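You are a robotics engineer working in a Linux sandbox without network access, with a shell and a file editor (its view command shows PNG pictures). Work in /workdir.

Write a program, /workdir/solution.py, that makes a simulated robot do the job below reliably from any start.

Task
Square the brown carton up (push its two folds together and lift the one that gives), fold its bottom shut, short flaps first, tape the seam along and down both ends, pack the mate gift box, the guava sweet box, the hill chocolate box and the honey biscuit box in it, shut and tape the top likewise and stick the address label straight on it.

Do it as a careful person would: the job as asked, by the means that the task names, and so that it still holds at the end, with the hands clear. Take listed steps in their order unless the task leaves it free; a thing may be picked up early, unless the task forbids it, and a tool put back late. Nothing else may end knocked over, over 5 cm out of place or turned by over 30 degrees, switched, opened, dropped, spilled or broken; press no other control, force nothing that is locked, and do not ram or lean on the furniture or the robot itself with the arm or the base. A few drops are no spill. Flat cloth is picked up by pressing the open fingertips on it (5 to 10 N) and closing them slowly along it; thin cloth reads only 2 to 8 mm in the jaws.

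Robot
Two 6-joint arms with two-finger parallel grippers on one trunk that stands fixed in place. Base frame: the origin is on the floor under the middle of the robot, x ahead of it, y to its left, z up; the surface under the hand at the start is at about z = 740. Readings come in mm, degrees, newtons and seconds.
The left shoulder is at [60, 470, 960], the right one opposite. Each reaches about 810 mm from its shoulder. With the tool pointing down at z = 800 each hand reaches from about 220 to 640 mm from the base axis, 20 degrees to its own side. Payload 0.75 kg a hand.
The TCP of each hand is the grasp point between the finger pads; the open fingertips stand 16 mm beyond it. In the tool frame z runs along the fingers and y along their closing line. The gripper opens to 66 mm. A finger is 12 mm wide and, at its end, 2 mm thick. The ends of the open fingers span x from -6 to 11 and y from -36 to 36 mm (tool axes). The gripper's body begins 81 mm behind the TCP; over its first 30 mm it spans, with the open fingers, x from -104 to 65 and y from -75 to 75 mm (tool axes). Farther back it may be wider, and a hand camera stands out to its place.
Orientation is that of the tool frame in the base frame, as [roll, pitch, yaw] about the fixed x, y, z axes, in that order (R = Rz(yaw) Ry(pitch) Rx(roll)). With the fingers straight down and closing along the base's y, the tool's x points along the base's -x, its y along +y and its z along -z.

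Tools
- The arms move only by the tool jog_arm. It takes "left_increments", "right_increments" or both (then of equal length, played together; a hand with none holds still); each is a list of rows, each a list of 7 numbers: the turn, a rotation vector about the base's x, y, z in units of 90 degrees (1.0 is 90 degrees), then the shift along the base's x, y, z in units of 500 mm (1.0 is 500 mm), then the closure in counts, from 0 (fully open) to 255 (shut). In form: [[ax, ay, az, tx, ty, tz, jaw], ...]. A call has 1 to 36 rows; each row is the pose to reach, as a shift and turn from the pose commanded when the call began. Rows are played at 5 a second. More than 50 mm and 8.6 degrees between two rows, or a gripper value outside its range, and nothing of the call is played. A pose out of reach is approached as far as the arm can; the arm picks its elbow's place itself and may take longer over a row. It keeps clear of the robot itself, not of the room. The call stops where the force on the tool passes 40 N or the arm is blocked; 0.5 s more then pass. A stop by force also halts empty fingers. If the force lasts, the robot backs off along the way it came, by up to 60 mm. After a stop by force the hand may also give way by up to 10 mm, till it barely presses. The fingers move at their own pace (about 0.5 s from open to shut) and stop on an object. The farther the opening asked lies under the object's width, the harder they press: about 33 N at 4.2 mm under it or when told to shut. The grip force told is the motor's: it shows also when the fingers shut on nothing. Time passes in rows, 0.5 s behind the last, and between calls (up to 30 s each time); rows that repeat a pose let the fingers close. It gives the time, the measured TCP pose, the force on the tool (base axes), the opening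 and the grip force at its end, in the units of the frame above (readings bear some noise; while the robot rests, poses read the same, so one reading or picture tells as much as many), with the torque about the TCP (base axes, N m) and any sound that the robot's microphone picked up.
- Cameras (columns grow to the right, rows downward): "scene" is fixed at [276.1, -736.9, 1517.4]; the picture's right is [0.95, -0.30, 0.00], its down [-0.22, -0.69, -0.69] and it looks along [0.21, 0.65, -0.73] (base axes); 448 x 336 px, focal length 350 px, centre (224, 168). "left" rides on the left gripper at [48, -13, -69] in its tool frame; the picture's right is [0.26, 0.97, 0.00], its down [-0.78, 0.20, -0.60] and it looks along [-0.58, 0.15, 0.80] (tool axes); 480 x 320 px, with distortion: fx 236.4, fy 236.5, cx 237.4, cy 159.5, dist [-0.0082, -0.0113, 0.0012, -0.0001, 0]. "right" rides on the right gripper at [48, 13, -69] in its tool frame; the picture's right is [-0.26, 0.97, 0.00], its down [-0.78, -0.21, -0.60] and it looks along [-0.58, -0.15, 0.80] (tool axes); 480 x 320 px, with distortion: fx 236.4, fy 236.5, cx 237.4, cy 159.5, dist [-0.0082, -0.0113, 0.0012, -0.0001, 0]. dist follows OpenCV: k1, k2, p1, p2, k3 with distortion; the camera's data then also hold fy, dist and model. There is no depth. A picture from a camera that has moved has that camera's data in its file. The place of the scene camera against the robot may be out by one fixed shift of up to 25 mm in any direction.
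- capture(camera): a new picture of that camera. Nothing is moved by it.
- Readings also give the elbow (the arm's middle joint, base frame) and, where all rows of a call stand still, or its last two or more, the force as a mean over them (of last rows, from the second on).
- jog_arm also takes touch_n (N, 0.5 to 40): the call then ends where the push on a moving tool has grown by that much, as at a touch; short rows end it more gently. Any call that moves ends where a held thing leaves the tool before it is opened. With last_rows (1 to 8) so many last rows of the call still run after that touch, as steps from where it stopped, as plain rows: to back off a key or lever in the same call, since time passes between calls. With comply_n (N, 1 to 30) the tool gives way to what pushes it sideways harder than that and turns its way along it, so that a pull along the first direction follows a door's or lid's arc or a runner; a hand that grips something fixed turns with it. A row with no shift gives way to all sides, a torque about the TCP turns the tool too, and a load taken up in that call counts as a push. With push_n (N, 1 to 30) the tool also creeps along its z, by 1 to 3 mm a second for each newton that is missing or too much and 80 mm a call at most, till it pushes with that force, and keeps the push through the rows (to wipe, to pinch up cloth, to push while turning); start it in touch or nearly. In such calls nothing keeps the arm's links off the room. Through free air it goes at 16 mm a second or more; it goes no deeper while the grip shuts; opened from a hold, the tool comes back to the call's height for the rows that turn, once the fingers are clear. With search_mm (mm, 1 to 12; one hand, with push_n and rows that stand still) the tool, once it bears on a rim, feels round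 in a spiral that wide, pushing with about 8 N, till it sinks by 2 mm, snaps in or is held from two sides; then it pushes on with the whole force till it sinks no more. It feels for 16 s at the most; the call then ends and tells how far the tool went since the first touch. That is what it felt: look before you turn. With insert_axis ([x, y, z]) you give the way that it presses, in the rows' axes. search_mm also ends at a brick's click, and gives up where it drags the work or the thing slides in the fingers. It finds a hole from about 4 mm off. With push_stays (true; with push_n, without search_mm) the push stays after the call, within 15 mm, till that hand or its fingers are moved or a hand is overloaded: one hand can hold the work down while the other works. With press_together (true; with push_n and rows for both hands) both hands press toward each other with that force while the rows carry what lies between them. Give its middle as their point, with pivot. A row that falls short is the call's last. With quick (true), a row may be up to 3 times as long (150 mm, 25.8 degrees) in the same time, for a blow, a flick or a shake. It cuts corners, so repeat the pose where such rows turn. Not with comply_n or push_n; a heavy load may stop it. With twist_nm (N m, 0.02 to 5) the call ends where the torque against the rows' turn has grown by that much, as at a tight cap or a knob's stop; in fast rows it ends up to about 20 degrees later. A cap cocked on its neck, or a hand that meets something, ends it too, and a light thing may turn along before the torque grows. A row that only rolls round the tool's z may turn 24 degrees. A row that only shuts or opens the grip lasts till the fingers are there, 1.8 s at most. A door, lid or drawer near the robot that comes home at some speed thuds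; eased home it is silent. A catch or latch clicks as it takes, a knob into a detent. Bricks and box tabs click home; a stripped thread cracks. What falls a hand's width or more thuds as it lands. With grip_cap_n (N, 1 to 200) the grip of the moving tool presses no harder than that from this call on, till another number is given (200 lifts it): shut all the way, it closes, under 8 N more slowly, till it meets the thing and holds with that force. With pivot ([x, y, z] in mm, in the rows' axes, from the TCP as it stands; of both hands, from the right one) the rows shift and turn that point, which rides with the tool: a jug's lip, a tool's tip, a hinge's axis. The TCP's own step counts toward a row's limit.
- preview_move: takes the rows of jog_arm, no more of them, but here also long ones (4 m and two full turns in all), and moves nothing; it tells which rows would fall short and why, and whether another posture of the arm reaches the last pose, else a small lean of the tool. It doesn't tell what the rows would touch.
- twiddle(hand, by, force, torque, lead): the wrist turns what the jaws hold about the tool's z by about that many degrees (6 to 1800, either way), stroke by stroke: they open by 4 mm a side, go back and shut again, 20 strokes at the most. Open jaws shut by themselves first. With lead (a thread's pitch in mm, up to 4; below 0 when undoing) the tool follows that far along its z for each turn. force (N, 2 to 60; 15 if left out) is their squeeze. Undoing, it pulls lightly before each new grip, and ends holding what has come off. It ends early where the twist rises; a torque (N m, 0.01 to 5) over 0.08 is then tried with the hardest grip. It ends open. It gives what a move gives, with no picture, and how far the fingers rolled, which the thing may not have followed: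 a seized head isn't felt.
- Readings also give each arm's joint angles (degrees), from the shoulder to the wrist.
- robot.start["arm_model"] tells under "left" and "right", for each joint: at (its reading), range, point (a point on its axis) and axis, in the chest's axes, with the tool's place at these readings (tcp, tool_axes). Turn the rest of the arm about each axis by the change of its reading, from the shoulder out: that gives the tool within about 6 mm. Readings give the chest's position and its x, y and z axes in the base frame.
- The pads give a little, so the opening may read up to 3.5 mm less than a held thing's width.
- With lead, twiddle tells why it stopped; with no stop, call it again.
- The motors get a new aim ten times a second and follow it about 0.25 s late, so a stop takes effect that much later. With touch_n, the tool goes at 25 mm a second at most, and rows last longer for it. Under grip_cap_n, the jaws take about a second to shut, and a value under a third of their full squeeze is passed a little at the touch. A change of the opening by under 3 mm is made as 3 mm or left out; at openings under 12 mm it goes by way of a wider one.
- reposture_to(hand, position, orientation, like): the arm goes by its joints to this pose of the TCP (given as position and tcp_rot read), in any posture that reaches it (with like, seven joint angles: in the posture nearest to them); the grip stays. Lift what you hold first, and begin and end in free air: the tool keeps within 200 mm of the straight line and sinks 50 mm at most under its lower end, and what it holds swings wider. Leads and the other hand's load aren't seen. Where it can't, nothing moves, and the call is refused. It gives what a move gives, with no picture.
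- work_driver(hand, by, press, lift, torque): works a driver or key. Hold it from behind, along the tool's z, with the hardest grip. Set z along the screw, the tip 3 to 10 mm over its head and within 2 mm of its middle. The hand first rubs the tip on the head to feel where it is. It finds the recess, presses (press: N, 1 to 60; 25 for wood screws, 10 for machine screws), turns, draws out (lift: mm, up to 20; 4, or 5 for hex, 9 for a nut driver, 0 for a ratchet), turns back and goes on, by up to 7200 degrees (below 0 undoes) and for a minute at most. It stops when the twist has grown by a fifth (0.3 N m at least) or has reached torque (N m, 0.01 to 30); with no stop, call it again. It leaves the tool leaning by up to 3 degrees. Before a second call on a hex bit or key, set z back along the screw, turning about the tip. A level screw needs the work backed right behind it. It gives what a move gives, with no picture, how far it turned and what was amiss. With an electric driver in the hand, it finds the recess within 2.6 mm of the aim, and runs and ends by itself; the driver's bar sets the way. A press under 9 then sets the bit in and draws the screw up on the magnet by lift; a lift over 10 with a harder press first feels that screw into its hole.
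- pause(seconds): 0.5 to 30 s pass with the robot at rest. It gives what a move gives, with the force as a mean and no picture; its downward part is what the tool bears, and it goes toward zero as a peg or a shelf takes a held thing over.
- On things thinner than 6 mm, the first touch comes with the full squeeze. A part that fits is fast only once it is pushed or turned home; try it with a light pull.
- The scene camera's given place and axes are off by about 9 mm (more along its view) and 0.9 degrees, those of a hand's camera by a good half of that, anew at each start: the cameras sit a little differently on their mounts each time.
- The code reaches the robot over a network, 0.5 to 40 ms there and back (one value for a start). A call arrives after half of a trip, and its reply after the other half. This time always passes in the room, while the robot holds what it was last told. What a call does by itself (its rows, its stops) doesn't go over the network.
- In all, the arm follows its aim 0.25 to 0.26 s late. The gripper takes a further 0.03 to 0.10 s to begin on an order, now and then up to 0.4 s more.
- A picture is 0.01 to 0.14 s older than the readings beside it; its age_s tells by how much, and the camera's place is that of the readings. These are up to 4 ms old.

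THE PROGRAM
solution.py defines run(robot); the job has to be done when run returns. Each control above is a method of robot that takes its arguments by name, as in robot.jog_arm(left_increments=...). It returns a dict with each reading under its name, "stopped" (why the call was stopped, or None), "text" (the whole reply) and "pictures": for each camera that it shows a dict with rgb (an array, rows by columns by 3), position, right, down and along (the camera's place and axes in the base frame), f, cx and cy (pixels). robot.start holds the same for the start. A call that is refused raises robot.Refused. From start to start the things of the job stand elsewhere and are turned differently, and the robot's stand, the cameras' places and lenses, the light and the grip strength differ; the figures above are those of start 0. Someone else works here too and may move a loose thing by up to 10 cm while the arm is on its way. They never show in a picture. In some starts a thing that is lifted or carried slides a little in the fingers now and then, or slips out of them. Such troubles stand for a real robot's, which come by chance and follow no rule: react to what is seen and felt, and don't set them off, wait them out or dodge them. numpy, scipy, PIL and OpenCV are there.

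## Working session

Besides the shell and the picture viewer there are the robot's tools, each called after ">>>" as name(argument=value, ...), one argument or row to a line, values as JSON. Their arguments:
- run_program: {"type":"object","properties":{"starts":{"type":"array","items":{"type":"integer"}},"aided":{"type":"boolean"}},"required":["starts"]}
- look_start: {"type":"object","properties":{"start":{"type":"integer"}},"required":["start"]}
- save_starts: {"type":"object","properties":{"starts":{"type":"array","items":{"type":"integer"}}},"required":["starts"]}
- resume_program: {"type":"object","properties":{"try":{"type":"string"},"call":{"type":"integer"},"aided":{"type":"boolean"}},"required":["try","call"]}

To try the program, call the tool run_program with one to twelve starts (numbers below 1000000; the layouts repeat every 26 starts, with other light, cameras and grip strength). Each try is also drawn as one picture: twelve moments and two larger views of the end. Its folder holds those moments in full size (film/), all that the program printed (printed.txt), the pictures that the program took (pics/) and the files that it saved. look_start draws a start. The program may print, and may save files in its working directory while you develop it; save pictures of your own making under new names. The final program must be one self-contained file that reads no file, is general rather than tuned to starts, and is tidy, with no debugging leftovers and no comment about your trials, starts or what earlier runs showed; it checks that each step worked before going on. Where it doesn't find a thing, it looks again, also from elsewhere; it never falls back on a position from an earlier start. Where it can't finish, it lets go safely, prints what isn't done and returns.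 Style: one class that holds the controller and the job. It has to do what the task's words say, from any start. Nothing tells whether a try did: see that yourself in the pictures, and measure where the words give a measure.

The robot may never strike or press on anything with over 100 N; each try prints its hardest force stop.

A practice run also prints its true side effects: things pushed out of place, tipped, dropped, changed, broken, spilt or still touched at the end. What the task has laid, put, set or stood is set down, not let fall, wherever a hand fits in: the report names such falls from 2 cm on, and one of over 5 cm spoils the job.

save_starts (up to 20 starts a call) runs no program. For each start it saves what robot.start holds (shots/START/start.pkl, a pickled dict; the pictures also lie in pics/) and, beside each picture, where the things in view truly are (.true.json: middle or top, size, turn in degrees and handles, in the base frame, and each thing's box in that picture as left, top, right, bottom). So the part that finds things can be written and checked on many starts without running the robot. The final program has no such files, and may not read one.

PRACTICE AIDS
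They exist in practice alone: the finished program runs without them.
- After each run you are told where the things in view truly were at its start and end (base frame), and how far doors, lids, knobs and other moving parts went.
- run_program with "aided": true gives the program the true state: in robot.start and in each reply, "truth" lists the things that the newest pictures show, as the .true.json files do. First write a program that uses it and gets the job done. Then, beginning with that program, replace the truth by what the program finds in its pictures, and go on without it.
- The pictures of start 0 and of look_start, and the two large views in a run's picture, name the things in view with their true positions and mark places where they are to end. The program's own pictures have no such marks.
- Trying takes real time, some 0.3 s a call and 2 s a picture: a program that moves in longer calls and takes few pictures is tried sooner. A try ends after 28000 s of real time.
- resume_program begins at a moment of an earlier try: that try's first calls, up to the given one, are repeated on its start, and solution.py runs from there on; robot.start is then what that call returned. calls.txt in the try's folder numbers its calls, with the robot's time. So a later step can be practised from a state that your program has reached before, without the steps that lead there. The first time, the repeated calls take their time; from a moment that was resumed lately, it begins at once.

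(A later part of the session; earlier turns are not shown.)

```bash
cd /workdir; cat src/f_flaps.py src/z_tail.py devrun.py mock.py lg.py
```

```text
    # The flaps

    def note_carton(self, rim, values):
        """`values` are those of carton_shape: place, shear and the flaps' angles."""
        self.carton = SimpleNamespace(rim=rim, place=vec(*values[:3]), shear=values[3], flaps=vec(*values[4:]))
        size = 2 * HALF_WIDTH + 6, 2 * HALF_LENGTH + 6 + 2 * HALF_WIDTH * abs(sin(values[3])), rim - TABLE + FLAP * cos(min(values[4:]))
        self.obstacles['carton'] = block((*values[:2], TABLE), values[2], size)

    def see_carton(self, views, play=8):
        c = self.carton
        self.note_carton(c.rim, self.find_card(views, lambda *v: carton_shape(c.rim, *v), (*c.place, c.shear, *c.flaps),
                                               (8, 8, 2, 0, 0, 0, 0, 0), (30, 30, 10, 8) + (play,) * 4))

    def frame(self, place=None):
        """The middle of the carton's rim, and its axes along and across."""
        x, y, yaw = self.carton.place if place is None else place
        return vec(x, y, self.carton.rim), heading(yaw + 90), heading(yaw)

    def on_flap(self, hinge, out, angle, radius, tool, opening):
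        """The outer fingertip on a flap that is folded in by an angle."""
        point = hinge + radius * (Z * cos(angle) - out * sin(angle)) + 2 * (out * cos(angle) + Z * sin(angle))
        return tips_at(point, tool, opening, np.sign(tool[:, 1] @ out))

    def on_short_flap(self, hand, angle, opening, place=None, shear=0, lean=10):
        """The left hand works the near short flap and the right hand the far one."""
        middle, along, across = self.frame(place)
        end, across = -SIDE[hand], turn(Z * shear) @ across
        out = end * np.cross(Z, across)
        tool = leaning(end * across, (end * across, lean), (out, min(angle / 2, 150 - angle, 45)))
        hinge = middle + end * HALF_LENGTH * along - 4 * Z - 12 * across
        return self.on_flap(hinge, out, angle, 66 - min(angle, 100) / 10, tool, opening)

    def fold_short_flaps(self, depth):
        """Squares the carton by its short flaps and folds them in; the right hand stays on the far one."""
        for _ in range(3):
            c = self.carton
            pinch = {h: next(p for p in (self.on_short_flap(h, 0, 4, None, c.shear, lean) for lean in range(10, 41, 3))
                             if leeway(h, backed(p, 45)) > 3) for h in HANDS}
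            self.travel({h: [backed(pinch[h], 48, OPEN)] for h in HANDS})
            self.move({h: [shifted(pinch[h], 0, OPEN)] for h in HANDS}, step=20)
            self.grip(HANDS, 0)
            if all(self.holds(h, 4, 2.2) for h in HANDS):
                break
            self.move({h: [shifted(pinch[h], 0, OPEN), backed(pinch[h], 48, OPEN)] for h in HANDS})
            self.see_carton(self.overview())
        else:
            raise RuntimeError('the short flaps are not to be gripped')
        self.move({h: [shifted(self.on_short_flap(h, 0, 4, c.place + (WORK_SPOT - c.place) * k, c.shear + (2 - c.shear) * k), 0, 0)
                       for k in (.25, .5, .75, 1)] for h in HANDS}, step=15, swing=4, hold=1)
        self.note_carton(c.rim, (*WORK_SPOT, 0, 0, 0, 0, 0))
        wipe = (8, 12), (16, 18), (24, 24), (34, 30), (46, 36), (60, 40), (75, 36), (90, 32), *((a, 30) for a in np.arange(depth, 95, -12)[::-1])
        if not self.follow({h: [self.on_short_flap(h, *w) for w in wipe] for h in HANDS}):
            raise RuntimeError('the short flaps do not fold')
        self.drop_lead(LEFT)
        self.move({LEFT: [shifted(self.on_short_flap(LEFT, 80, 30), up * Z) for up in (0, 40, 90)],
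                   RIGHT: [self.on_short_flap(RIGHT, 97, opening) for opening in (20, 10, 0)]})

    def at_corner(self, roll, opening, up=0, beyond=0, inward=0):
        """The left jaws round the near end of the back flap, the inner finger on the short flap below it."""
        middle, along, across = self.frame()
        rolled = turn(np.cross(across, Z) * roll)
        tool = rolled @ turn(np.cross(along, across) * 12) @ leaning(-Z, (along, 50))
        point = (middle + (HALF_LENGTH + beyond) * along + (HALF_WIDTH - 3 - inward) * across
                 + (up - 2 + (18 - beyond / 2) * sin(roll)) * Z)
        return point - tool @ vec(16.4, -np.sign(tool[:, 1] @ rolled @ across) * opening / 2, FINGERTIP - 32), tool, opening

    def on_front_flap(self, angle):
        middle, along, across = self.frame()
        tool = leaning(-across, (-across, 28), (-along, 8))
        off = Z * sin(angle) - across * cos(angle)
        hinge = middle - 30 * along - HALF_WIDTH * across
        return tips_at(hinge + 62 * (Z * cos(angle) + across * sin(angle)) + (2 + 6 * abs(off @ tool[:, 0])) * off, tool, 30)

    def on_back_flap(self, angle):
        middle, along, across = self.frame()
        tool = leaning(-along, (along, 38), (across, 25 * min(1, (90 - angle) / 50)))
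        return self.on_flap(middle + 52 * along + HALF_WIDTH * across, across, angle, 60, tool, OPEN)

    def fold_long_flaps(self):
        """Traps the short flaps under the long ones; the left hand stays astride the seam."""
        self.travel({LEFT: [self.at_corner(10, OPEN, 100, 60, 25)]})
        self.go(LEFT, *(self.at_corner(10, *a) for a in ((OPEN, 50, 15, 25), (OPEN, 35, 0, 25), (50, -8, 0, 18))), step=18)
        for roll, opening in (20, 20), (42, 16), (64, 14):
            self.go(LEFT, self.at_corner(roll, opening, -8, 0, 3), step=15, swing=5)
        self.drop_lead(RIGHT)
        self.go(RIGHT, backed(self.goal[RIGHT], 45), shifted(backed(self.goal[RIGHT], 60), 45 * Z))
        self.travel({RIGHT: [shifted(self.on_front_flap(-22), 70 * Z)]}, hold=0)
        self.go(RIGHT, self.on_front_flap(-18), self.on_front_flap(0))
        if not self.follow({RIGHT: [self.on_front_flap(a) for a in (18, 36, 54, 72, 88)]}, gain=.5):
            raise RuntimeError('the front flap does not fold')
        self.go(LEFT, *(self.at_corner(*a) for a in ((50, 30, 0, 0, 8), (42, 44, 12, 50, 14), (30, 44, 70, 80))), step=22)
        self.travel({LEFT: [backed(self.on_back_flap(15), 60)]}, hold=0)
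        self.go(LEFT, self.on_back_flap(15), self.on_back_flap(32), step=22)
        if not self.follow({LEFT: [self.on_back_flap(a) for a in (48, 64, 78, 90)]}, gain=.5):
            raise RuntimeError('the back flap does not fold')
        self.drop_lead(*HANDS)
        self.go(LEFT, shifted(self.on_back_flap(90), -18 * Z))
        self.go(RIGHT, shifted(self.goal[RIGHT], 70 * Z))
        self.note_carton(self.carton.rim, (*self.carton.place, 0, 90, 90, 90, 90))

    # The whole job

    def steps(self):
        return [('find the things', self.survey), ('make room', self.make_room), ('place', self.place_flat),
                ('square the carton up', self.square_up), ('stand it up', self.stand_up),
                ('fold the short bottom flaps', lambda: self.fold_short_flaps(102)), ('fold the long bottom flaps', self.fold_long_flaps)]

    def run(self):
        for name, step in self.steps():
            step()


def run(robot):
    CartonJob(robot).run()
"""development wrapper: logging, checkpoints, resume"""
import sys,os,time,pickle,glob,traceback,re
sys.path.insert(0,'/workdir')
import numpy as np, cv2
import job
from job import *
np.set_printoptions(precision=1,suppress=True,linewidth=220)
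LOG=open('log.txt','w')
def log(*a): print(*a,file=LOG,flush=True)
def say(*a): print(*a); log(*a)
class Link:
    def __init__(s,robot,n=0): s.r=robot; s.start=robot.start; s.Refused=robot.Refused; s.n=n; s.truth={}; s.wall={}; s.fresh={}; s.note(robot.start)
    def note(s,r):
        s.fresh={t['name']:t for t in r.get('truth') or []}; s.truth.update(s.fresh)
    def __getattr__(s,name):
        def call(**kw):
            t=time.time(); r=getattr(s.r,name)(**kw); s.n+=1; s.wall[name]=s.wall.get(name,0)+time.time()-t; s.note(r); return r
        return call
    def brief(s):
        f=s.fresh; out=[]
        for k in ('brown carton','brown carton back wall'):
            if k in f: out.append('%s %s %s %s'%(k[13:] or 'front',f[k]['centre'],f[k].get('yaw',''),f[k].get('tilt','')))
        out+=['%s %.0f'%(''.join(w[0] for w in n.split()[2:]),t['now']) for n,t in sorted(f.items()) if 'now' in t]
        return ' '.join(out)
def where():
    return '>'.join('%s:%d'%(f.name,f.lineno) for f in traceback.extract_stack() if f.filename.endswith('job.py') and f.name not in('go','move','grip','send','run'))[-60:]
class Dev(CartonJob):
    watch=()
    def send(self,rows,**o):
        r=super().send(rows,**o); w=where()
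        extra=[l for l in self.now['text'].split('\n') if not l.startswith(('left_','right_','chest','time_s','left joints','right joints','stops so far','truth'))]
        log('#%d t%.0f %s rows %d'%(self.robot.n,self.now['time_s'],w,max(map(len,rows.values()))),*['| %s tips %s lag %s F %s w %.1f q %s'%(h[0],self.tips(h),self.lag(h),self.force(h),self.read(h)[2],self.joints(h).round().astype(int)) for h in rows],[e[:150] for e in extra] or '')
        if any(re.search(k,w) for k in self.watch): self.peek()
        elif self.robot.fresh and not w.startswith(('survey','make_room')): log('      T',self.robot.brief())
        return r
    def peek(self,cam='scene'):
        P=self.robot.capture(camera=cam)['pictures'][cam]; cv2.imwrite('p%03d.png'%self.robot.n,P['rgb'][...,::-1]); log('      P%d'%self.robot.n,self.robot.brief())
    def view_of(self,hand,shot,joints,pose):
        pickle.dump(dict(hand=hand,shot=shot,joints=joints,pose=pose,truth=self.robot.fresh,fault=self.fault,tint=dict(self.table_tint)),open('v%03d.pkl'%self.robot.n,'wb'))
        v=super().view_of(hand,shot,joints,pose); v.n=self.robot.n; log('#%d look'%v.n,hand,where(),self.robot.brief()); return v
    def fit(self,views,model,guess,*a,**k):
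        r=super().fit(views,model,guess,*a,**k); log('   fit',where(),vec(*guess),'->',r[0],'sd',r[1],'agree %.2f'%r[2])
        for v in views:
            if not hasattr(v,'im'): v.im=cv2.resize(np.uint8(v.rgb[...,::-1]),None,fx=1.5,fy=1.5)
            if len(views)>2 and (len(guess)<7 and k.get('calibrate') or len(guess)==4): continue
            for c,F in model(r[0]): cv2.polylines(v.im,[np.int32(np.clip(q*1.5+.25,-3000,3000)*8) for q in self.project(v,F)],True,(255,255,0) if r[2]>.6 else (255,0,255),1,cv2.LINE_AA,3)
            cv2.imwrite('f%03d.png'%v.n,v.im)
        return r
def startno(): return int(os.getcwd().split('start')[-1])
def main(robot,src=None,first=0,last=99,watch=(),cls=Dev,extra=None):
    """src: run whose checkpoint before step `first` is taken up"""
    link=Link(robot); j=cls(link); j.watch=watch
    if src is not None:
        n,state=pickle.load(open(glob.glob('/workdir/runs/%03d_start%d/ck%02d.pkl'%(src,startno(),first))[0],'rb')); j.__dict__.update(state); link.n=n; j.watch=watch
    t0=time.time(); steps=j.steps()
    def check(k):
        pickle.dump((link.n,{a:b for a,b in j.__dict__.items() if a!='robot'}|{'now':{a:b for a,b in j.now.items() if a not in('pictures','truth')}}),open('ck%02d.pkl'%k,'wb'))
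    try:
        for k in range(first,min(last+1,len(steps))):
            check(k); say('== step %d %s: call %d, sim %.0f, wall %.0f'%(k,steps[k][0],link.n,j.now['time_s'],time.time()-t0)); steps[k][1]()
        check(k+1); say('== end: call %d, sim %.0f, wall %.0f'%(link.n,j.now['time_s'],time.time()-t0),{a:round(b) for a,b in link.wall.items()})
        if extra: extra(j)
    except Exception as e:
        say('FAILED at call',link.n,traceback.format_exc()[-700:])
    return j
"""kinematic dry run of job.py: python3 mock.py START..."""
import sys,pickle,json,traceback,time
sys.path.insert(0,'/workdir')
from job import *
import job
np.set_printoptions(precision=0,suppress=True,linewidth=200)
def where(): return '>'.join('%s:%d'%(f.name,f.lineno) for f in traceback.extract_stack() if f.filename.endswith('job.py') and f.name not in('go','move','grip','send','run','<lambda>','<genexpr>'))[-70:]
def truth(s):
    T={}
    for k in (s,):
        for c in ['scene','left','right']:
            for t in json.load(open(f'/workdir/shots/{k}/pics/000_{c}.true.json'))['things']: T[t['name']]=t
    return T
from scipy.spatial import cKDTree
def _box(x,y,d): return np.array(list(itertools.product(*[np.linspace(a,b,2+int((b-a)/9)) for a,b in (x,y,d)])))
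_fix=np.vstack([_box((-22,22),(-75,75),(97,121)),_box((-120,-22),(-25,25),(111,156)),_box((45,70),(-30,30),(80,125)),_box((-30,30),(-30,30),(121,240))])
def dense(pose):
    F=[(x*(6+.325*d),sd*(pose[2]/2+y*(2+.46*d)),d) for d in range(0,80,8) for x in (-1,0,1) for y in (0,1) for sd in (-1,1)]
    return (np.vstack([F,_fix])*(1,1,-1)+Z*16)@pose[1].T+pose[0]
def hands(a,b): return cKDTree(dense(a)).query(dense(b))[0].min()
class Rob:
    class Refused(Exception): pass
    def __init__(s,n):
        s.start=pickle.load(open(f'/workdir/shots/{n}/start.pkl','rb')); s.r={k:v for k,v in s.start.items() if k!='pictures'}; s.t=0; s.calls=0; s.pics=0; s.j=None; s.seen=set()
        s.cmd={h:(vec(*s.r[h+'_position'])+Z*8,np.diag([-1.,1,-1]),66) for h in HANDS}
    def warn(s,kind,*a):
        w=where()
        if (w,kind) not in s.seen: s.seen.add((w,kind)); print('  ',w,kind,*a)
    def put(s,h,pose,q):
        p=nudged(h,pose,q,sag(q)); s.cmd[h]=pose
        s.r[h+'_position']=p[0]; s.r[h+'_tcp_rot']=Rotation.from_matrix(p[1]).as_euler('xyz',degrees=True); s.r[h+'_grip_width']=pose[2]; s.r[h+'_joint angles']=np.insert(q,2,0)
    def out(s): s.calls+=1; return dict(s.r,stopped=None,text='heard: snap',time_s=s.t)
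    def jog_arm(s,**kw):
        c0=dict(s.cmd); hs=[h for h in HANDS if h+'_increments' in kw]; n=len(kw[hs[0]+'_increments']); worst={}
        for k in range(n):
            for h in hs:
                w=np.array(kw[h+'_increments'][k]); pose=(c0[h][0]+w[3:6]*500,turn(w[:3]*90)@c0[h][1],66*(1-w[6]/255)); f=3 if kw.get('quick') else 1
                assert steps(s.cmd[h],pose,50*f,8.6*f)<=1,'row too long'
                q0=np.delete(s.r[h+'_joint angles'],2); fl=min((False,True),key=lambda f:np.abs(inverse(h,pose,f)-q0).sum()); q=inverse(h,pose,fl)
                def note(kind,v,*a):
                    if v<0 and v<worst.get(kind,(0,))[0]: worst[kind]=(round(v),)+a
                note(h+' reach',leeway(h,pose,fl)-1.5,pose[0],q); note(h+' jump',60-np.abs(q-q0).max(),q0,q)
                s.put(h,pose,q); P=s.j.body(h,pose)
                for name,b in s.j.obstacles.items():
                    if name=='table': note(h+' table',clearance(P[8:],[b])+6,pose[0])
                    elif 'take_box' in where() and 'box' in name: pass
                    elif name!='carton' or kw.get('quick'): note(h+' '+name,clearance(P,[b])+(0 if name!='carton' else 6),pose[0])
            if norm(s.cmd[LEFT][0]-s.cmd[RIGHT][0])<400: note('hands',hands(s.cmd[LEFT],s.cmd[RIGHT])-20)
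        for k,v in worst.items(): s.warn(k,*v)
        s.t+=n*.2+.5; return s.out()
    def reposture_to(s,hand,position,orientation,like):
        pose=(vec(*position),Rotation.from_euler('xyz',orientation,degrees=True).as_matrix(),s.cmd[hand][2]); q=np.delete(like,2)
        if leeway(hand,pose,q[4]<0)<2: s.warn('repost reach',q)
        s.put(hand,pose,q); s.t+=4; return s.out()
    def pause(s,seconds): s.t+=seconds; return s.out()
class Dry(CartonJob):
    def look(self,hand): self.robot.pics+=1; return SimpleNamespace(hand=hand)
    def holds(self,*a): return True
    def lag(self,hand): return -heading(self.flat[2])*20 if 'pinch_folds' in where() and 'settle' not in where() else np.zeros(3)
    def tips(self,hand,side=0):
        p=super().tips(hand,side)
        if 'pinch_folds' in where(): p[2]=max(p[2],TABLE); p=p+heading(self.flat[2])*18*(hand==RIGHT and p[2]>744)
        return p
    def cover(self,views,shape,guess,strides): return vec(*guess)
    def fit(self,views,model,guess,spread,*a,**k): return vec(*guess),np.zeros(len(guess)),1
    def seek_box(self,name,views,*a): return self.boxes.get(name)
    def seek_gun(self,*a): return True
    def seek_label(self,*a): return True
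    def study(self,views):
        T=self.T
        if 'brown carton' in T: c=T['brown carton']; self.flat=vec(*(vec(*c['centre'])-122*heading(c['yaw']))[:2],c['yaw'])
        else: c=T['brown carton back wall']; self.flat=vec(*(vec(*c['centre'])-292*heading(-90))[:2],-90)
        for n,(col,size) in BOXES.items():
            t=T.get(n,dict(centre=(400,290,0),yaw=0)); self.note_box(n,SimpleNamespace(foot=vec(*t['centre'][:2],TABLE),yaw=t['yaw'],size=size))
        t=T.get('label feeder',dict(centre=(self.flat[0]+230,self.flat[1]+110,0),yaw=-90)); yaw=t['yaw']+90; self.label=vec(*(vec(*t['centre'])-26*heading(yaw))[:2],yaw)
        self.note_label()
        t=T.get('red tape gun',dict(centre=(460,self.flat[1]-540,0),yaw=15)); self.gun=vec(*t['centre'][:2],t['yaw']); self.obstacles['gun']=block((*self.gun[:2],TABLE),self.gun[2],(307,125,58))
        x,y=self.cells[...,0],self.cells[...,1]; self.tabletop=(x>215)&(x<760)&(y<480); self.floor=self.tabletop&((self.cells-vec(*self.flat[:2],TABLE))@heading(self.flat[2])<0)
if __name__=='__main__':
  for n in map(int,sys.argv[1:]):
    r=Rob(n); j=Dry(r); r.j=j; j.T=truth(n); print('start',n); out=[]
    try:
        for name,step in j.steps():
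            t,c=r.t,time.process_time(); step(); name=='make room' and print('   ',[(*b.foot[:2].astype(int).tolist(),int(b.yaw),j.well_placed(k,b)) for k,b in j.boxes.items()]); name=='place' and print('    flat',j.flat,round(j.flat_cost(*j.flat))); out.append('%s %.0f+%.0f'%(name.split()[0]+name.split()[-1][:3],r.t-t,time.process_time()-c))
    except Exception as e: print('  FAILED',name,repr(e),where() or traceback.format_exc()[-400:] if not isinstance(e,RuntimeError) else '')
    print('   t %.0f calls %d pics %d'%(r.t,r.calls,r.pics),'; '.join(out))
import sys,glob,re
# lg.py RUN[_START] [first call] [last call]
a=sys.argv[1].split('_'); f=glob.glob('/workdir/runs/%03d_start%s/log.txt'%(int(a[0]),a[1] if len(a)>1 else '*'))[0]
lo=int(sys.argv[2]) if len(sys.argv)>2 else 0; hi=int(sys.argv[3]) if len(sys.argv)>3 else 10**9; n=0
Q=len(sys.argv)>4
for l in open(f):
    m=re.match(r'#(\d+)',l)
    if m: n=int(m.group(1))
    if not lo<=n<=hi: continue
    l=l.rstrip()
    if not Q: l=re.sub(r' q \[[^\]]*\]','',l)
    l=re.sub(r'(-?\d+)\.\d?(?=[ \],])',lambda m:str(round(float(m.group(0)))),l); l=re.sub(r' +',' ',l).replace('[ ','[').replace(' ]',']')
    l=re.sub(r'\S*>(\w+:\d+>\w+:\d+)',r'\1',l); l=re.sub(r'>(travel|look|follow|settle):\d+',r'>\1',l); l=re.sub(r' back wall \[[^\]]*\]','',l); l=l.replace('rows ','r').replace(' tips','').replace(',','')
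    if ' look ' in l: l=l.split('>look')[0]
    print(l[:250])
```

```bash
cd /workdir; ls runs | tr '\n' ' '; echo; ls runs/057*; ls runs/061* | head -50; cat solution.py; cat dev.py | head -150
```

```text
003_start0 004_start0 005_start0 006_start0 007_start0 008_start13 009_start13 010_start13 011_start13 012_start13 013_start24 014_start13 014_start39 014_start65 014_start91 015_start0 016_start0 017_start0 018_start0 019_start0 020_start0 021_start0 022_start13 023_start13 024_start13 025_start13 026_start13 027_start13 028_start13 029_start13 030_start13 031_start13 032_start13 033_start13 034_start13 035_start13 036_start13 037_start13 038_start13 039_start13 040_start13 041_start13 042_start13 043_start13 044_start13 045_start13 046_start13 047_start13 048_start13 049_start13 050_start13 051_start13 052_start13 053_start13 054_start13 055_start13 056_start13 057_start13 058_start13 059_start13 060_start13 061_start13 062_start13 063_start13 064_start13 065_start13 066_start13 067_start13 068_start13 069_start13 070_start11 071_start0 072_start0 072_start4 073_start0 074_start0 075_start0 
a0.png
a1.png
a2.png
a3.png
a4.png
a5.png
b0.png
b1.png
b2.png
calls.txt
film
film.png
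pics
printed.txt
solution.py
state.pkl
c0.png
c1.png
c2.png
calls.txt
film
film.png
pics
printed.txt
solution.py
state.pkl
import sys; sys.path.insert(0,'/workdir')
from devrun import *
def run(robot): main(robot,src=74,first=2,last=6,watch=(r'swing_wall',r'square_up:\d+$',r'stand_up:\d+$',r'_flaps:\d+$'))
import re, glob, os, sys, time, pickle, json
import numpy as np, cv2
from kin import *
np.set_printoptions(precision=1,suppress=True,linewidth=200)
class Dev:
    def __init__(s,robot,src=None):
        s.robot=robot; s.r=robot.start; s.n=0; s.loose=True
        s.truth={}
        if src:
            st=pickle.load(open(glob.glob('/workdir/runs/%03d_start%d/state.pkl'%(src[0],startno()))[0],'rb'))
            s.hist={k:v for k,v in st.items() if k<=src[1]}
            s.n=src[1]; s.cmd,s.jaw,s.r=pickle.loads(st[src[1]])
        else:
            s.hist={}
            s.cmd={h:s.pose(h) for h in SIDE}; s.jaw={h:0 for h in SIDE}
        s.note(robot.start)
    def note(s,r):
        for t in r.get('truth',[]) or []: s.truth[t['name']]=t
    def save(s):
        s.hist[s.n]=pickle.dumps((s.cmd,s.jaw,{k:v for k,v in s.r.items() if k not in('pictures','truth','text')}))
        pickle.dump(s.hist,open('state.pkl','wb'))
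    def call(s,name,**kw):
        r=getattr(s.robot,name)(**kw); s.n+=1; s.note(r)
        if 'left_position' in r: s.r=r
        s.save()
        return r
    def pose(s,h): return np.array(s.r[h+'_position'],float),rpy(s.r[h+'_tcp_rot'])
    def q(s,h): return np.delete(s.r[h+'_joint angles'],2)
    def show(s,h,tag=''):
        p,R=s.pose(h); c,C=s.cmd[h]
        print('#%d %s %s p'%(s.n,tag,h[0]),p,'e',p-c,logr(R@C.T),'F',np.array(s.r.get(h+'_mean force',s.r[h+'_force'])),'w',s.r[h+'_grip_width'],'q',np.round(s.q(h)).astype(int))
    def cap(s,cam,name=None):
        r=s.call('capture',camera=cam); P=r['pictures'][cam]; s.last=r
        if name: cv2.imwrite(name+'.png',P['rgb'][...,::-1])
        return P
    def play(s,rows,quiet=False,**kw):
        """rows: {hand:[(p,R,jaw)]} absolute commanded poses"""
        n=max(len(v) for v in rows.values())
        rows={h:list(v)+[v[-1]]*(n-len(v)) for h,v in rows.items()}
        for a in range(0,n,36):
            args={}; c0=dict(s.cmd)
            for h,v in rows.items():
                c,C=s.cmd[h]
                args[h+'_increments']=[[*map(float,logr(R@C.T)/90),*map(float,(p-c)/500),float(j)] for p,R,j in v[a:a+36]]
            r=s.call('jog_arm',**args,**kw)
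            for h,v in rows.items():
                p,R,j=v[a:a+36][-1]; s.cmd[h]=(p,R); s.jaw[h]=j
            if r['stopped']:
                if not(quiet and 'as was asked' in r['stopped']): print('  STOP',r['stopped'].replace("the commanded pose now lies on the row's line, as far along as the tool got",'~').replace('the force on the tool changed by as much as was asked','touch'))
                for h,v in rows.items():
                    P=np.array([c0[h][0]]+[w[0] for w in v[a:a+36]]); Rs=[c0[h][1]]+[w[1] for w in v[a:a+36]]
                    m=re.search(r'row (\d+)',r['stopped']); k=int(m.group(1)) if m else len(P)-1
                    k=min(k,len(P)-1); u=P[k]-P[k-1]; p=s.pose(h)[0]
                    if "row's line" in r['stopped']:
                        s.cmd[h]=(P[k-1]+u*((p-P[k-1])@u/max(u@u,1e-6)),Rs[k])
                    else: s.cmd[h]=s.pose(h)
            extra=[l for l in r['text'].split('\n') if not l.startswith(('left_','right_','chest','time_s','left joints','right joints','stopped in'))]
            extra=[l for l in extra if not l.startswith('stops so far')]
            if extra: print('  ',extra)
            if any('out of reach' in l for l in extra) and not getattr(s,'lax',0): raise RuntimeError('out of reach')
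            s.save()
            if r['stopped'] and 'held thing left' in r['stopped'] and s.loose:
                k=int(re.search(r'row (\d+)',r['stopped']).group(1)); rest={h:v[min(a+k-1,n-1):] for h,v in rows.items()}
                m=max(len(s.seg((*s.cmd[h],0),v[0],20,6)) for h,v in rest.items())
                return s.play({h:s.seg((*s.cmd[h],0),v[0],n=m)+v[1:] for h,v in rest.items()},quiet,**kw)
            if r['stopped']: break
        if not quiet:
            for h in rows: s.show(h)
        return r
    def seg(s,a,b,step=40,turn=8,n=None):
        (p,R,j),(p2,R2,j2)=a,b
        w=logr(R2@R.T)
        if n is None: n=max(1,int(np.ceil(max(np.linalg.norm(p2-p)/step,np.linalg.norm(w)/turn))))
        return [(p+(p2-p)*k/n,rv(w*k/n)@R,j2) for k in range(1,n+1)]
    def path(s,h,way,step=40,turn=8):
        a=(*s.cmd[h],s.jaw[h]); out=[]
        for w in way:
            w=list(w)+[None]*(3-len(w)) if isinstance(w,tuple) else [w,None,None]
            b=tuple(a[i] if w[i] is None else (np.asarray(w[i],float) if i<2 else w[i]) for i in range(3))
            out+=s.seg(a,b,step,turn); a=b
        return out
    def go(s,h,*way,step=40,turn=8,hold=0,**kw):
        rows=s.path(h,way,step,turn); rows+=[rows[-1]]*hold
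        return s.play({h:rows},**kw)
    def jpath(s,h,p,R,jaw=None,flip=False):
        q0=s.q(h); q0i=ik(h,*s.cmd[h],flip=q0[4]<0)
        if q0i is not None and np.abs(q0i-q0).max()<30: q0=q0i
        q1=ik(h,p,R,flip)
        if margin(q1)<0: print('  UNREACHABLE',h,p,q1)
        j=s.jaw[h] if jaw is None else jaw
        for n in range(1,200):
            P=[fk(h,q0+(q1-q0)*k/n) for k in range(0,n+1)]
            if all(np.linalg.norm(a[0]-b[0])<48 and np.linalg.norm(logr(a[1]@b[1].T))<8.3 for a,b in zip(P,P[1:])): break
        return s.seg((*s.cmd[h],j),(*P[1],j),48,8.3)+[(a,b,j) for a,b in P[2:]]
    def jgo(s,h,p,R,jaw=None,flip=False,hold=0,**kw):
        rows=s.jpath(h,np.asarray(p,float),R,jaw,flip); rows+=[rows[-1]]*hold
        return s.play({h:rows},**kw)
    def repost(s,h,p,R,jaw=None,flip=None):
        if flip is None: flip=margin(ik(h,p,R,True))>margin(ik(h,p,R))+10
        q=ik(h,p,R,flip)
        r=s.call('reposture_to',hand=h,position=[float(v) for v in p],orientation=[float(v) for v in torpy(R)],like=[float(v) for v in np.insert(q,2,0)])
        s.cmd[h]=(np.asarray(p,float),R); s.save()
        if r['stopped']: print('  STOP',r['stopped'])
        s.show(h,'repost')
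    def grip(s,h,j,n=3,**kw):
        return s.play({h:[(*s.cmd[h],j)]*n},**kw)
    def lookpose(s,h,eye,at,up=None,tilt=18,roll=0):
        """tool pose whose camera is at eye and sees 'at' tilt degrees off the tool's z"""
        d=unit(np.asarray(at,float)-eye)
        if up is None: up=shoulder(h)-eye; up[2]=-400
        R=frame(d,x=up)@Rz(roll)@Ry(tilt)
        return np.asarray(eye,float)-R@A(48,13*SIDE[h],-69),R
    def carton(s):
        out=[]
        for n,t in sorted(s.truth.items()):
            if 'now' in t: out.append('%s %.0f'%(''.join(w[0] for w in n.split()[2:]),t['now']))
        c=s.truth.get('brown carton',{})
        print('  carton',c.get('centre'),'yaw',c.get('yaw'),'tilt',c.get('tilt'),' '.join(out))

    def both(s,L,Rr,step=40,turn=8,hold=0,**kw):
        """L, Rr: lists of waypoints of equal length"""
        rows={'left':[],'right':[]}; a={h:(*s.cmd[h],s.jaw[h]) for h in rows}
        for wl,wr in zip(L,Rr):
            b={}
            for h,w in (('left',wl),('right',wr)):
                w=list(w)+[None]*(3-len(w)) if isinstance(w,tuple) else [w,None,None]
                b[h]=tuple(a[h][i] if w[i] is None else (np.asarray(w[i],float) if i<2 else w[i]) for i in range(3))
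            n=max(len(s.seg(a[h],b[h],step,turn)) for h in rows)
            for h in rows: rows[h]+=s.seg(a[h],b[h],n=n)
            a=b
        for h in rows: rows[h]+=[rows[h][-1]]*hold
        return s.play(rows,**kw)
    def c(s,h): return s.cmd[h][0]
    def tip(s,h,t): p,R=s.pose(h); return p+R@t
    def settle(s,goals,tol=1.0,n=5,rot=True):
        """goals {h:(p,R)}: corrects the command till the reading is at the goal"""
        for k in range(n):
            rows={}; bad=False
            for h,(p,R) in goals.items():
                m,M=s.pose(h); c,C=s.cmd[h]; e=p-m; w=logr(R@M.T)*rot
                bad|=np.linalg.norm(e)>tol
                rows[h]=s.seg((c,C,s.jaw[h]),(c+e,rv(w)@C,s.jaw[h]))
            if not bad: return
            s.play(rows,quiet=True)
    def follow(s,ways,off=None,gain=0.7,cap=45,fmax=32,step=8,turn=5,log=False):
        """ways {h:[(p,R,jaw)]}: one call a waypoint, the command led by the lag that was read"""
        off=off or {h:np.zeros(3) for h in ways}
        for k in range(len(next(iter(ways.values())))):
            b={h:(v[k][0]+off[h],v[k][1],v[k][2] if len(v[k])>2 else s.jaw[h]) for h,v in ways.items()}
            n=max(len(s.seg((*s.cmd[h],0),b[h],step,turn)) for h in b)
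```

```bash
cd /workdir; for n in 056 057 061; do echo "=== $n"; cat runs/${n}_start13/solution.py; cat runs/${n}_start13/printed.txt | cut -c1-220; done
```

```text
=== 056
import sys; sys.path.insert(0,'/workdir')
from dev import *
def run(robot):
    d=Dev(robot,(53,131)); d.lax=1
    h='right'
    d.go('left',(d.pose('left')[0]-Z*18,d.pose('left')[1]),quiet=True)
    G=Rz(33); c=A(469,-462,769); p=c+G@A(-52,-17,0); R=G@Ry(-36)@FL@Rz(180)
    d.jgo(h,p+Z*130,R,60,quiet=True); d.settle({h:(p+Z*60,R)},n=2); d.cap(h,'a0')
    d.go(h,d.c(h)-Z*58,step=15); d.settle({h:(p+2*Z,R)},n=1); d.show(h)
    d.grip(h,255,n=5); d.cap(h,'a1'); gunstate(d)
    d.go(h,d.c(h)+Z*100,step=10,hold=2); d.cap(h,'a2'); gunstate(d)
    d.go(h,d.c(h)+Z*150,step=15,hold=3); d.cap(h,'a3'); gunstate(d); d.cap('scene','a4')
#137  r p [ 432.4 -503.9  768.9] e [-1.9  3.4  3.5] [0.6 1.  1.8] F [-1.   0.9  3. ] w 49.9 q [-20  24 133  93  28  40]
#138  r p [ 432.7 -503.9  768.7] e [-3.9  4.1  1.2] [0.8 1.2 1.6] F [-3.5  0.9  2.2] w 49.9 q [-20  24 133  93  28  40]
#139  r p [ 433.2 -505.   768.7] e [-3.4  3.   1.2] [0.4 1.1 1.8] F [-2.   0.6  1.1] w 21.9 q [-20  24 133  93  28  40]
    roller [ 515.9 -318.3  768.9] in tool [ 138.8 -111.8   99.7] tcp in gun [-56.7  -1.3   0.3] beta 34 []
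#141  r p [ 427.6 -503.7  856.2] e [ -9.    4.3 -11.3] [0.6 2.8 2.1] F [ 0.5  0.2 -8.7] w 21.9 q [-20   8 132  59  33  78]
    roller [ 505.7 -320.   807. ] in tool [ 107.9 -109.9  136.2] tcp in gun [-58.5  -2.8   3.2] beta 49 []
#143  r p [ 432.3 -506.  1003.3] e [ -4.3   2.  -14.2] [0.7 3.2 2.3] F [ 1.   0.2 -8.1] w 21.9 q [-20  -8 117  34  55 111]
    roller [ 508.4 -322.8  953. ] in tool [ 106.3 -109.8  136. ] tcp in gun [-57.5  -3.    3.5] beta 49 []
=== 057
import sys; sys.path.insert(0,'/workdir')
from dev import *
def run(robot):
    d=Dev(robot,(56,145)); d.lax=1
    h='right'
    c,n=A(387,-114,929),Rz(80)@X; l=np.cross(Z,n); B=np.array([l,n,Z])
    def gp(s,z,e,o=0):
        p,R=gunpose(c+s*l+z*Z+o*n,e,l,beta=50,gx=-57); return p,R@Rz(180)
    def st(tag,cam='right'):
        d.state(tag,cam,pic=tag); P=gunstate(d); d.show(h); print('   M',d.r['right_moment'],None if P is None else B@(P-c))
    d.jgo(h,*gp(-150,-10,85,-110),quiet=True); d.go(h,gp(-150,-30,86),hold=2,quiet=True); st('a0')
    d.go(h,gp(-120,-30,86),step=8,quiet=True); st('a1')
    d.go(h,gp(-115,10,80),gp(-105,25,70),gp(-80,15,60),step=8,turn=3,quiet=True); st('a2')
    d.go(h,gp(-30,0,55),step=8,quiet=True); st('a3')
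    d.go('left',d.c('left')+Z*35+n*30,d.c('left')+Z*70+n*90,quiet=True); st('a4','scene')
    RL=frame(-Z-n*1.0,x=Z); p=c+l*20+n*70-RL[:,2]*16
    d.jgo('left',p+Z*45,RL,150,quiet=True); d.go('left',p-Z*18,step=10); st('a5','left')
    d.go(h,gp(40,-3,50),step=8,quiet=True); st('b0','left')
    d.go(h,gp(120,-3,42),step=8,quiet=True); st('b1','scene')
    d.go(h,gp(150,-3,38),step=8,quiet=True); st('b2','scene')
#148 a0 back [399.0, -28.0, 876.0] None None bbf 89 btf -4 bw 89 fbf 90 lbf 90 ltf -0 lw 91 rbf 93 rw 91
    roller [ 530.2 -139.1  885. ] in tool [122.   37.9 155.6] tcp in gun [-56.7 -15.3  -3.4] beta 53 []
#148  r p [ 554.3 -143.6 1084.8] e [  0.3  -0.2 -14.6] [-1.7  0.5  0. ] F [-11.2  -4.7  -8.9] w 21.9 q [ 24  33  45  30  77 -58]
   M [0.13, 0.01, 0.03] [-145.4    0.2  -44. ]
#150 a1 back [399.0, -28.0, 876.0] None None bbf 89 btf -4 bw 89 fbf 90 lbf 90 ltf -0 lw 91 rbf 93 rw 91
    roller [ 519.7 -147.   874.9] in tool [124.   33.4 154.9] tcp in gun [-56.6 -15.4  -3.1] beta 52 []
#150  r p [ 539.1 -147.  1075.2] e [ 14.6  -8.8 -24.2] [-2.4  0.3 -1.2] F [16.8  4.2 -0.1] w 21.9 q [ 25  28  56  29  72 -59]
   M [0.06, -0.33, 0.02] [-136.4   -9.4  -54.1]
   ['heard: rip, rip']
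#152 a2 back [399.0, -28.0, 876.0] None None bbf 90 btf -4 bw 89 fbf 90 lbf 90 ltf -0 lw 91 rbf 93 rw 91
    roller [ 475.7 -129.2  941.2] in tool [123.6  30.2 152.9] tcp in gun [-54.4 -16.   -2.6] beta 52 []
#152  r p [ 402.5 -114.8 1125.6] e [ 5.9  0.9 -7.1] [-1.8 -0.5  0.2] F [6.6 5.5 2.7] w 21.9 q [ 45  -2  93   3  42 -48]
   M [-0.11, -0.04, 0.01] [-90.    0.4  12.2]
   ['heard: rip']
#154 a3 back [388.0, -32.0, 881.0] None None bbf 90 btf -6 bw 89 fbf 90 lbf 91 ltf -0 lw 91 rbf 93 rw 91
    roller [ 454.8 -137.   947.3] in tool [121.9  35.5 152.9] tcp in gun [-54.3 -16.4  -2. ] beta 52 []
#154  r p [ 363.  -121.3 1122.9] e [ 31.6 -17.1  12.1] [-0.2 -3.2 -3.7] F [16.7  3.  10.1] w 21.6 q [ 54 -10 105 -19  34 -26]
   M [0.0, -0.14, -0.08] [-70.8 -10.8  18.3]
   ['heard: rip']
#156 a4 back [369.0, -9.0, 876.0] None None bbf 90 btf 1 bw 89 fbf 90 lbf 90 ltf -0 lw 91 rbf 93 rw 91
    roller [ 432.  -120.   940.4] in tool [122.7  32.3 152.6] tcp in gun [-54.  -15.9  -0.8] beta 51 []
#156  r p [ 339.9 -106.  1115.7] e [ 8.5 -1.8  4.9] [-0.8 -2.2 -0.5] F [2.1 3.1 3.9] w 22.1 q [ 57 -10 106 -19  35 -26]
   M [-0.04, -0.49, 0.02] [-45.4   1.9  11.4]
#158  l p [381.4 -35.4 948.6] e [-0.  -5.  26.3] [-1.5  0.9  0.4] F [-2.3  2.8 16.4] w 25.8 q [ 46  34  74  48  52 103]
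#159 a5 back [367.0, -16.0, 876.0] None None bbf 90 btf -3 bw 89 fbf 90 lbf 90 ltf -0 lw 91
    roller [ 427.8 -123.   939.6] in tool [126.1  31.5 149.7] tcp in gun [-53.7 -16.   -0.3] beta 50 []
#159  r p [ 336.  -104.4 1114.3] e [ 4.6 -0.2  3.5] [-1.1 -2.2  0.1] F [1.5 1.3 3.8] w 21.9 q [ 58 -10 106 -19  35 -26]
   M [-0.21, -0.44, -0.04] [-41.7  -1.7  10.6]
   ['heard: rip, rip']
#161 b0 back [367.0, -17.0, 876.0] None None bbf 90 btf -4 bw 89 fbf 90 lbf 90 ltf -0 lw 91
    roller [ 363.2 -110.2  939.9] in tool [125.5  27.7 149.8] tcp in gun [-52.8 -15.9  -0.4] beta 50 []
#161  r p [ 253.4  -88.1 1102.4] e [6.2 1.3 2.8] [-1.7 -2.4  0.5] F [3.7 3.6 4.5] w 22.1 q [ 76 -14 113 -45  41   3]
   M [-0.12, -0.61, 0.08] [24.1 -0.4 10.9]
   ['heard: rip, rip']
#163 b1 back [367.0, -17.0, 876.0] None None bbf 90 btf -4 bw 89 fbf 90 lbf 90 ltf -0 lw 91
    roller [ 281.1 -100.6  940.1] in tool [126.6  27.7 148.4] tcp in gun [-52.4 -15.6  -0.2] beta 50 []
#163  r p [ 150.8  -73.3 1085.3] e [ 5.2 -1.9  1.6] [-1.6 -2.3  0.2] F [ 1.7 -4.5  1.5] w 22.1 q [ 99 -10 115 -64  58  27]
   M [-0.15, -0.42, 0.14] [106.6  -5.2  11.1]
#165 b2 back [367.0, -17.0, 876.0] None None bbf 90 btf -4 bw 89 fbf 90 lbf 90 ltf -0 lw 91
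    roller [252.  -93.5 941. ] in tool [123.8  27.1 149.4] tcp in gun [-51.3 -15.9  -0.2] beta 50 []
#165  r p [ 111.   -67.1 1074.4] e [ 5.5 -2.7 -0.2] [-2.  -2.7  0.4] F [ 3.  -4.7  0.3] w 22.1 q [107  -5 115 -68  66  33]
   M [-0.23, -0.53, 0.14] [136.5  -3.3  12. ]
=== 061
import sys; sys.path.insert(0,'/workdir')
from dev import *
def run(robot):
    d=Dev(robot,(57,165)); d.lax=1
    h='right'
    c,n=A(349,-102,929),Rz(76)@X; l=np.cross(Z,n); B=np.array([l,n,Z])
    def gp(s,z,e,o=0):
        p,R=gunpose(c+s*l+z*Z+o*n,e,l,beta=50,gx=-52); return p,R@Rz(180)
    def st(tag,cam='right'):
        d.state(tag,cam); g=d.truth['red tape gun']; p,R=d.pose(h); gc=A(*g['centre']); gy=-R[:,1]; gx=unit(gc-A(*g['handles'][0])-17*gy); gy=unit(gy-gx*(gx@gy))
        print('    roller',B@(gc+141.5*gx-50.5*gy-c),'read',B@(p+R@A(122,35,150)-c),'F',B@d.F(h),'M',d.r['right_moment'])
    d.go(h,gp(122,-3,30),gp(140,-3,30),step=5,turn=3,quiet=True); st('a0')
    for k,(s,z,e) in enumerate(((122,0,30),(108,2,30),(106,-20,30),(106,-42,30),(106,-42,38),(106,-42,46),(106,-42,54))):
        d.go(h,gp(s,z,e),step=4,turn=3,quiet=True); st('b%d'%k)
    d.go(h,gp(150,-42,54),step=8,quiet=True)
    d.go('left',d.c('left')+Z*60,quiet=True)
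    d.jgo('left',*d.lookpose('left',c+l*170+n*190+Z*30,c+l*130-Z*50),0,quiet=True); d.cap('left','c0')
    d.go(h,gp(170,100,54),gp(170,100,54,-150),step=15,quiet=True); d.cap('left','c1')
    G=Rz(33); p=A(469,-462,769)+G@A(-52,-17,0); R=G@Ry(-36)@FL@Rz(180)
    d.jgo(h,p+Z*280,R,quiet=True); d.go(h,p+Z*70,quiet=True); d.go(h,p-Z*3,step=10,hold=1); d.grip(h,60,quiet=True); d.go(h,p+Z*130,step=20,quiet=True); d.cap(h); print(d.truth['red tape gun'])
    d.jgo(h,*d.lookpose(h,c-l*200-n*150+Z*70,c-l*124-Z*30),0); d.cap(h,'c2')
   ['heard: rip']
#167 a0 back [367.0, -17.0, 876.0] None None bbf 90 btf -4 bw 89 fbf 90 lbf 90 ltf -0 lw 91
    roller [127.6  -3.2   8.5] read [131.6  -0.1   1.5] F [-2.  -4.2  0.4] M [-0.08, -0.28, -0.02]
#169 b0 back [367.0, -17.0, 876.0] None None bbf 90 btf -4 bw 89 fbf 90 lbf 90 ltf -0 lw 91
    roller [137.7  -3.3 -19. ] read [130.5  -0.7 -11.8] F [ 6.6  6.2 -4.5] M [0.08, 0.61, -0.14]
   ['heard: rip']
#171 b1 back [367.0, -17.0, 876.0] None None bbf 90 btf -4 bw 89 fbf 90 lbf 90 ltf -0 lw 91
    roller [136.8  -0.2 -29.4] read [120.6   0.6 -11.5] F [ 8.5  5.9 -5.1] M [0.13, 0.86, -0.25]
   ['heard: rip']
#173 b2 back [367.0, -17.0, 876.0] None None bbf 90 btf -3 bw 89 fbf 90 lbf 90 ltf -0 lw 91
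    roller [134.6   0.4 -41.6] read [119.8   1.1 -25.1] F [ 5.4 -0.8 -1. ] M [0.05, 0.9, -0.22]
#175 b3 back [368.0, -17.0, 876.0] None None bbf 90 btf -3 bw 89 fbf 90 lbf 90 ltf -0 lw 91
    roller [134.6   0.6 -63.6] read [119.5   1.2 -46.5] F [ 5.5 -0.7 -1.2] M [0.09, 0.87, -0.09]
#177 b4 back [368.0, -17.0, 876.0] None None bbf 90 btf -3 bw 89 fbf 90 lbf 90 ltf -0 lw 91
    roller [134.7   1.3 -69.3] read [117.5   1.7 -53.7] F [ 7.2  5.4 -5.7] M [0.29, 0.68, -0.04]
#179 b5 back [368.0, -17.0, 876.0] None None bbf 90 btf -3 bw 89 fbf 90 lbf 90 ltf -0 lw 91
    roller [138.7  -2.5 -66.5] read [119.8  -0.6 -53.1] F [ 6.9  1.  -5.5] M [0.14, 0.48, -0.09]
#181 b6 back [368.0, -17.0, 876.0] None None bbf 90 btf -3 bw 89 fbf 90 lbf 90 ltf -0 lw 91
    roller [147.8  -0.6 -63.1] read [126.6   1.1 -52.4] F [ 7.8  0.8 -2.3] M [0.12, 0.59, -0.11]
   ['heard: snap']
#190  r p [ 433.8 -502.8  770.9] e [-0.8  1.8  4.9] [0.2 0.7 2. ] F [-2.4  0.8  6.5] w 21.9 q [-20  24 132  87  29  44]
{'name': 'red tape gun', 'centre': [471.0, -457.0, 769.0], 'size': [307.0, 125.0, 58.0], 'yaw': 34.0, 'tilt': 0, 'foot_top_z': [740.0, 798.0], 'handles': [[403.0, -523.0, 769.0]]}
#194  r p [ 517.3 -221.4  959.5] e [ 0.1 -1.4 -2.7] [-1.2 -0.1 -0.5] F [-11.1  -2.   -0.4] w 65.8 q [ 13  44  54  46  98 -46]
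```

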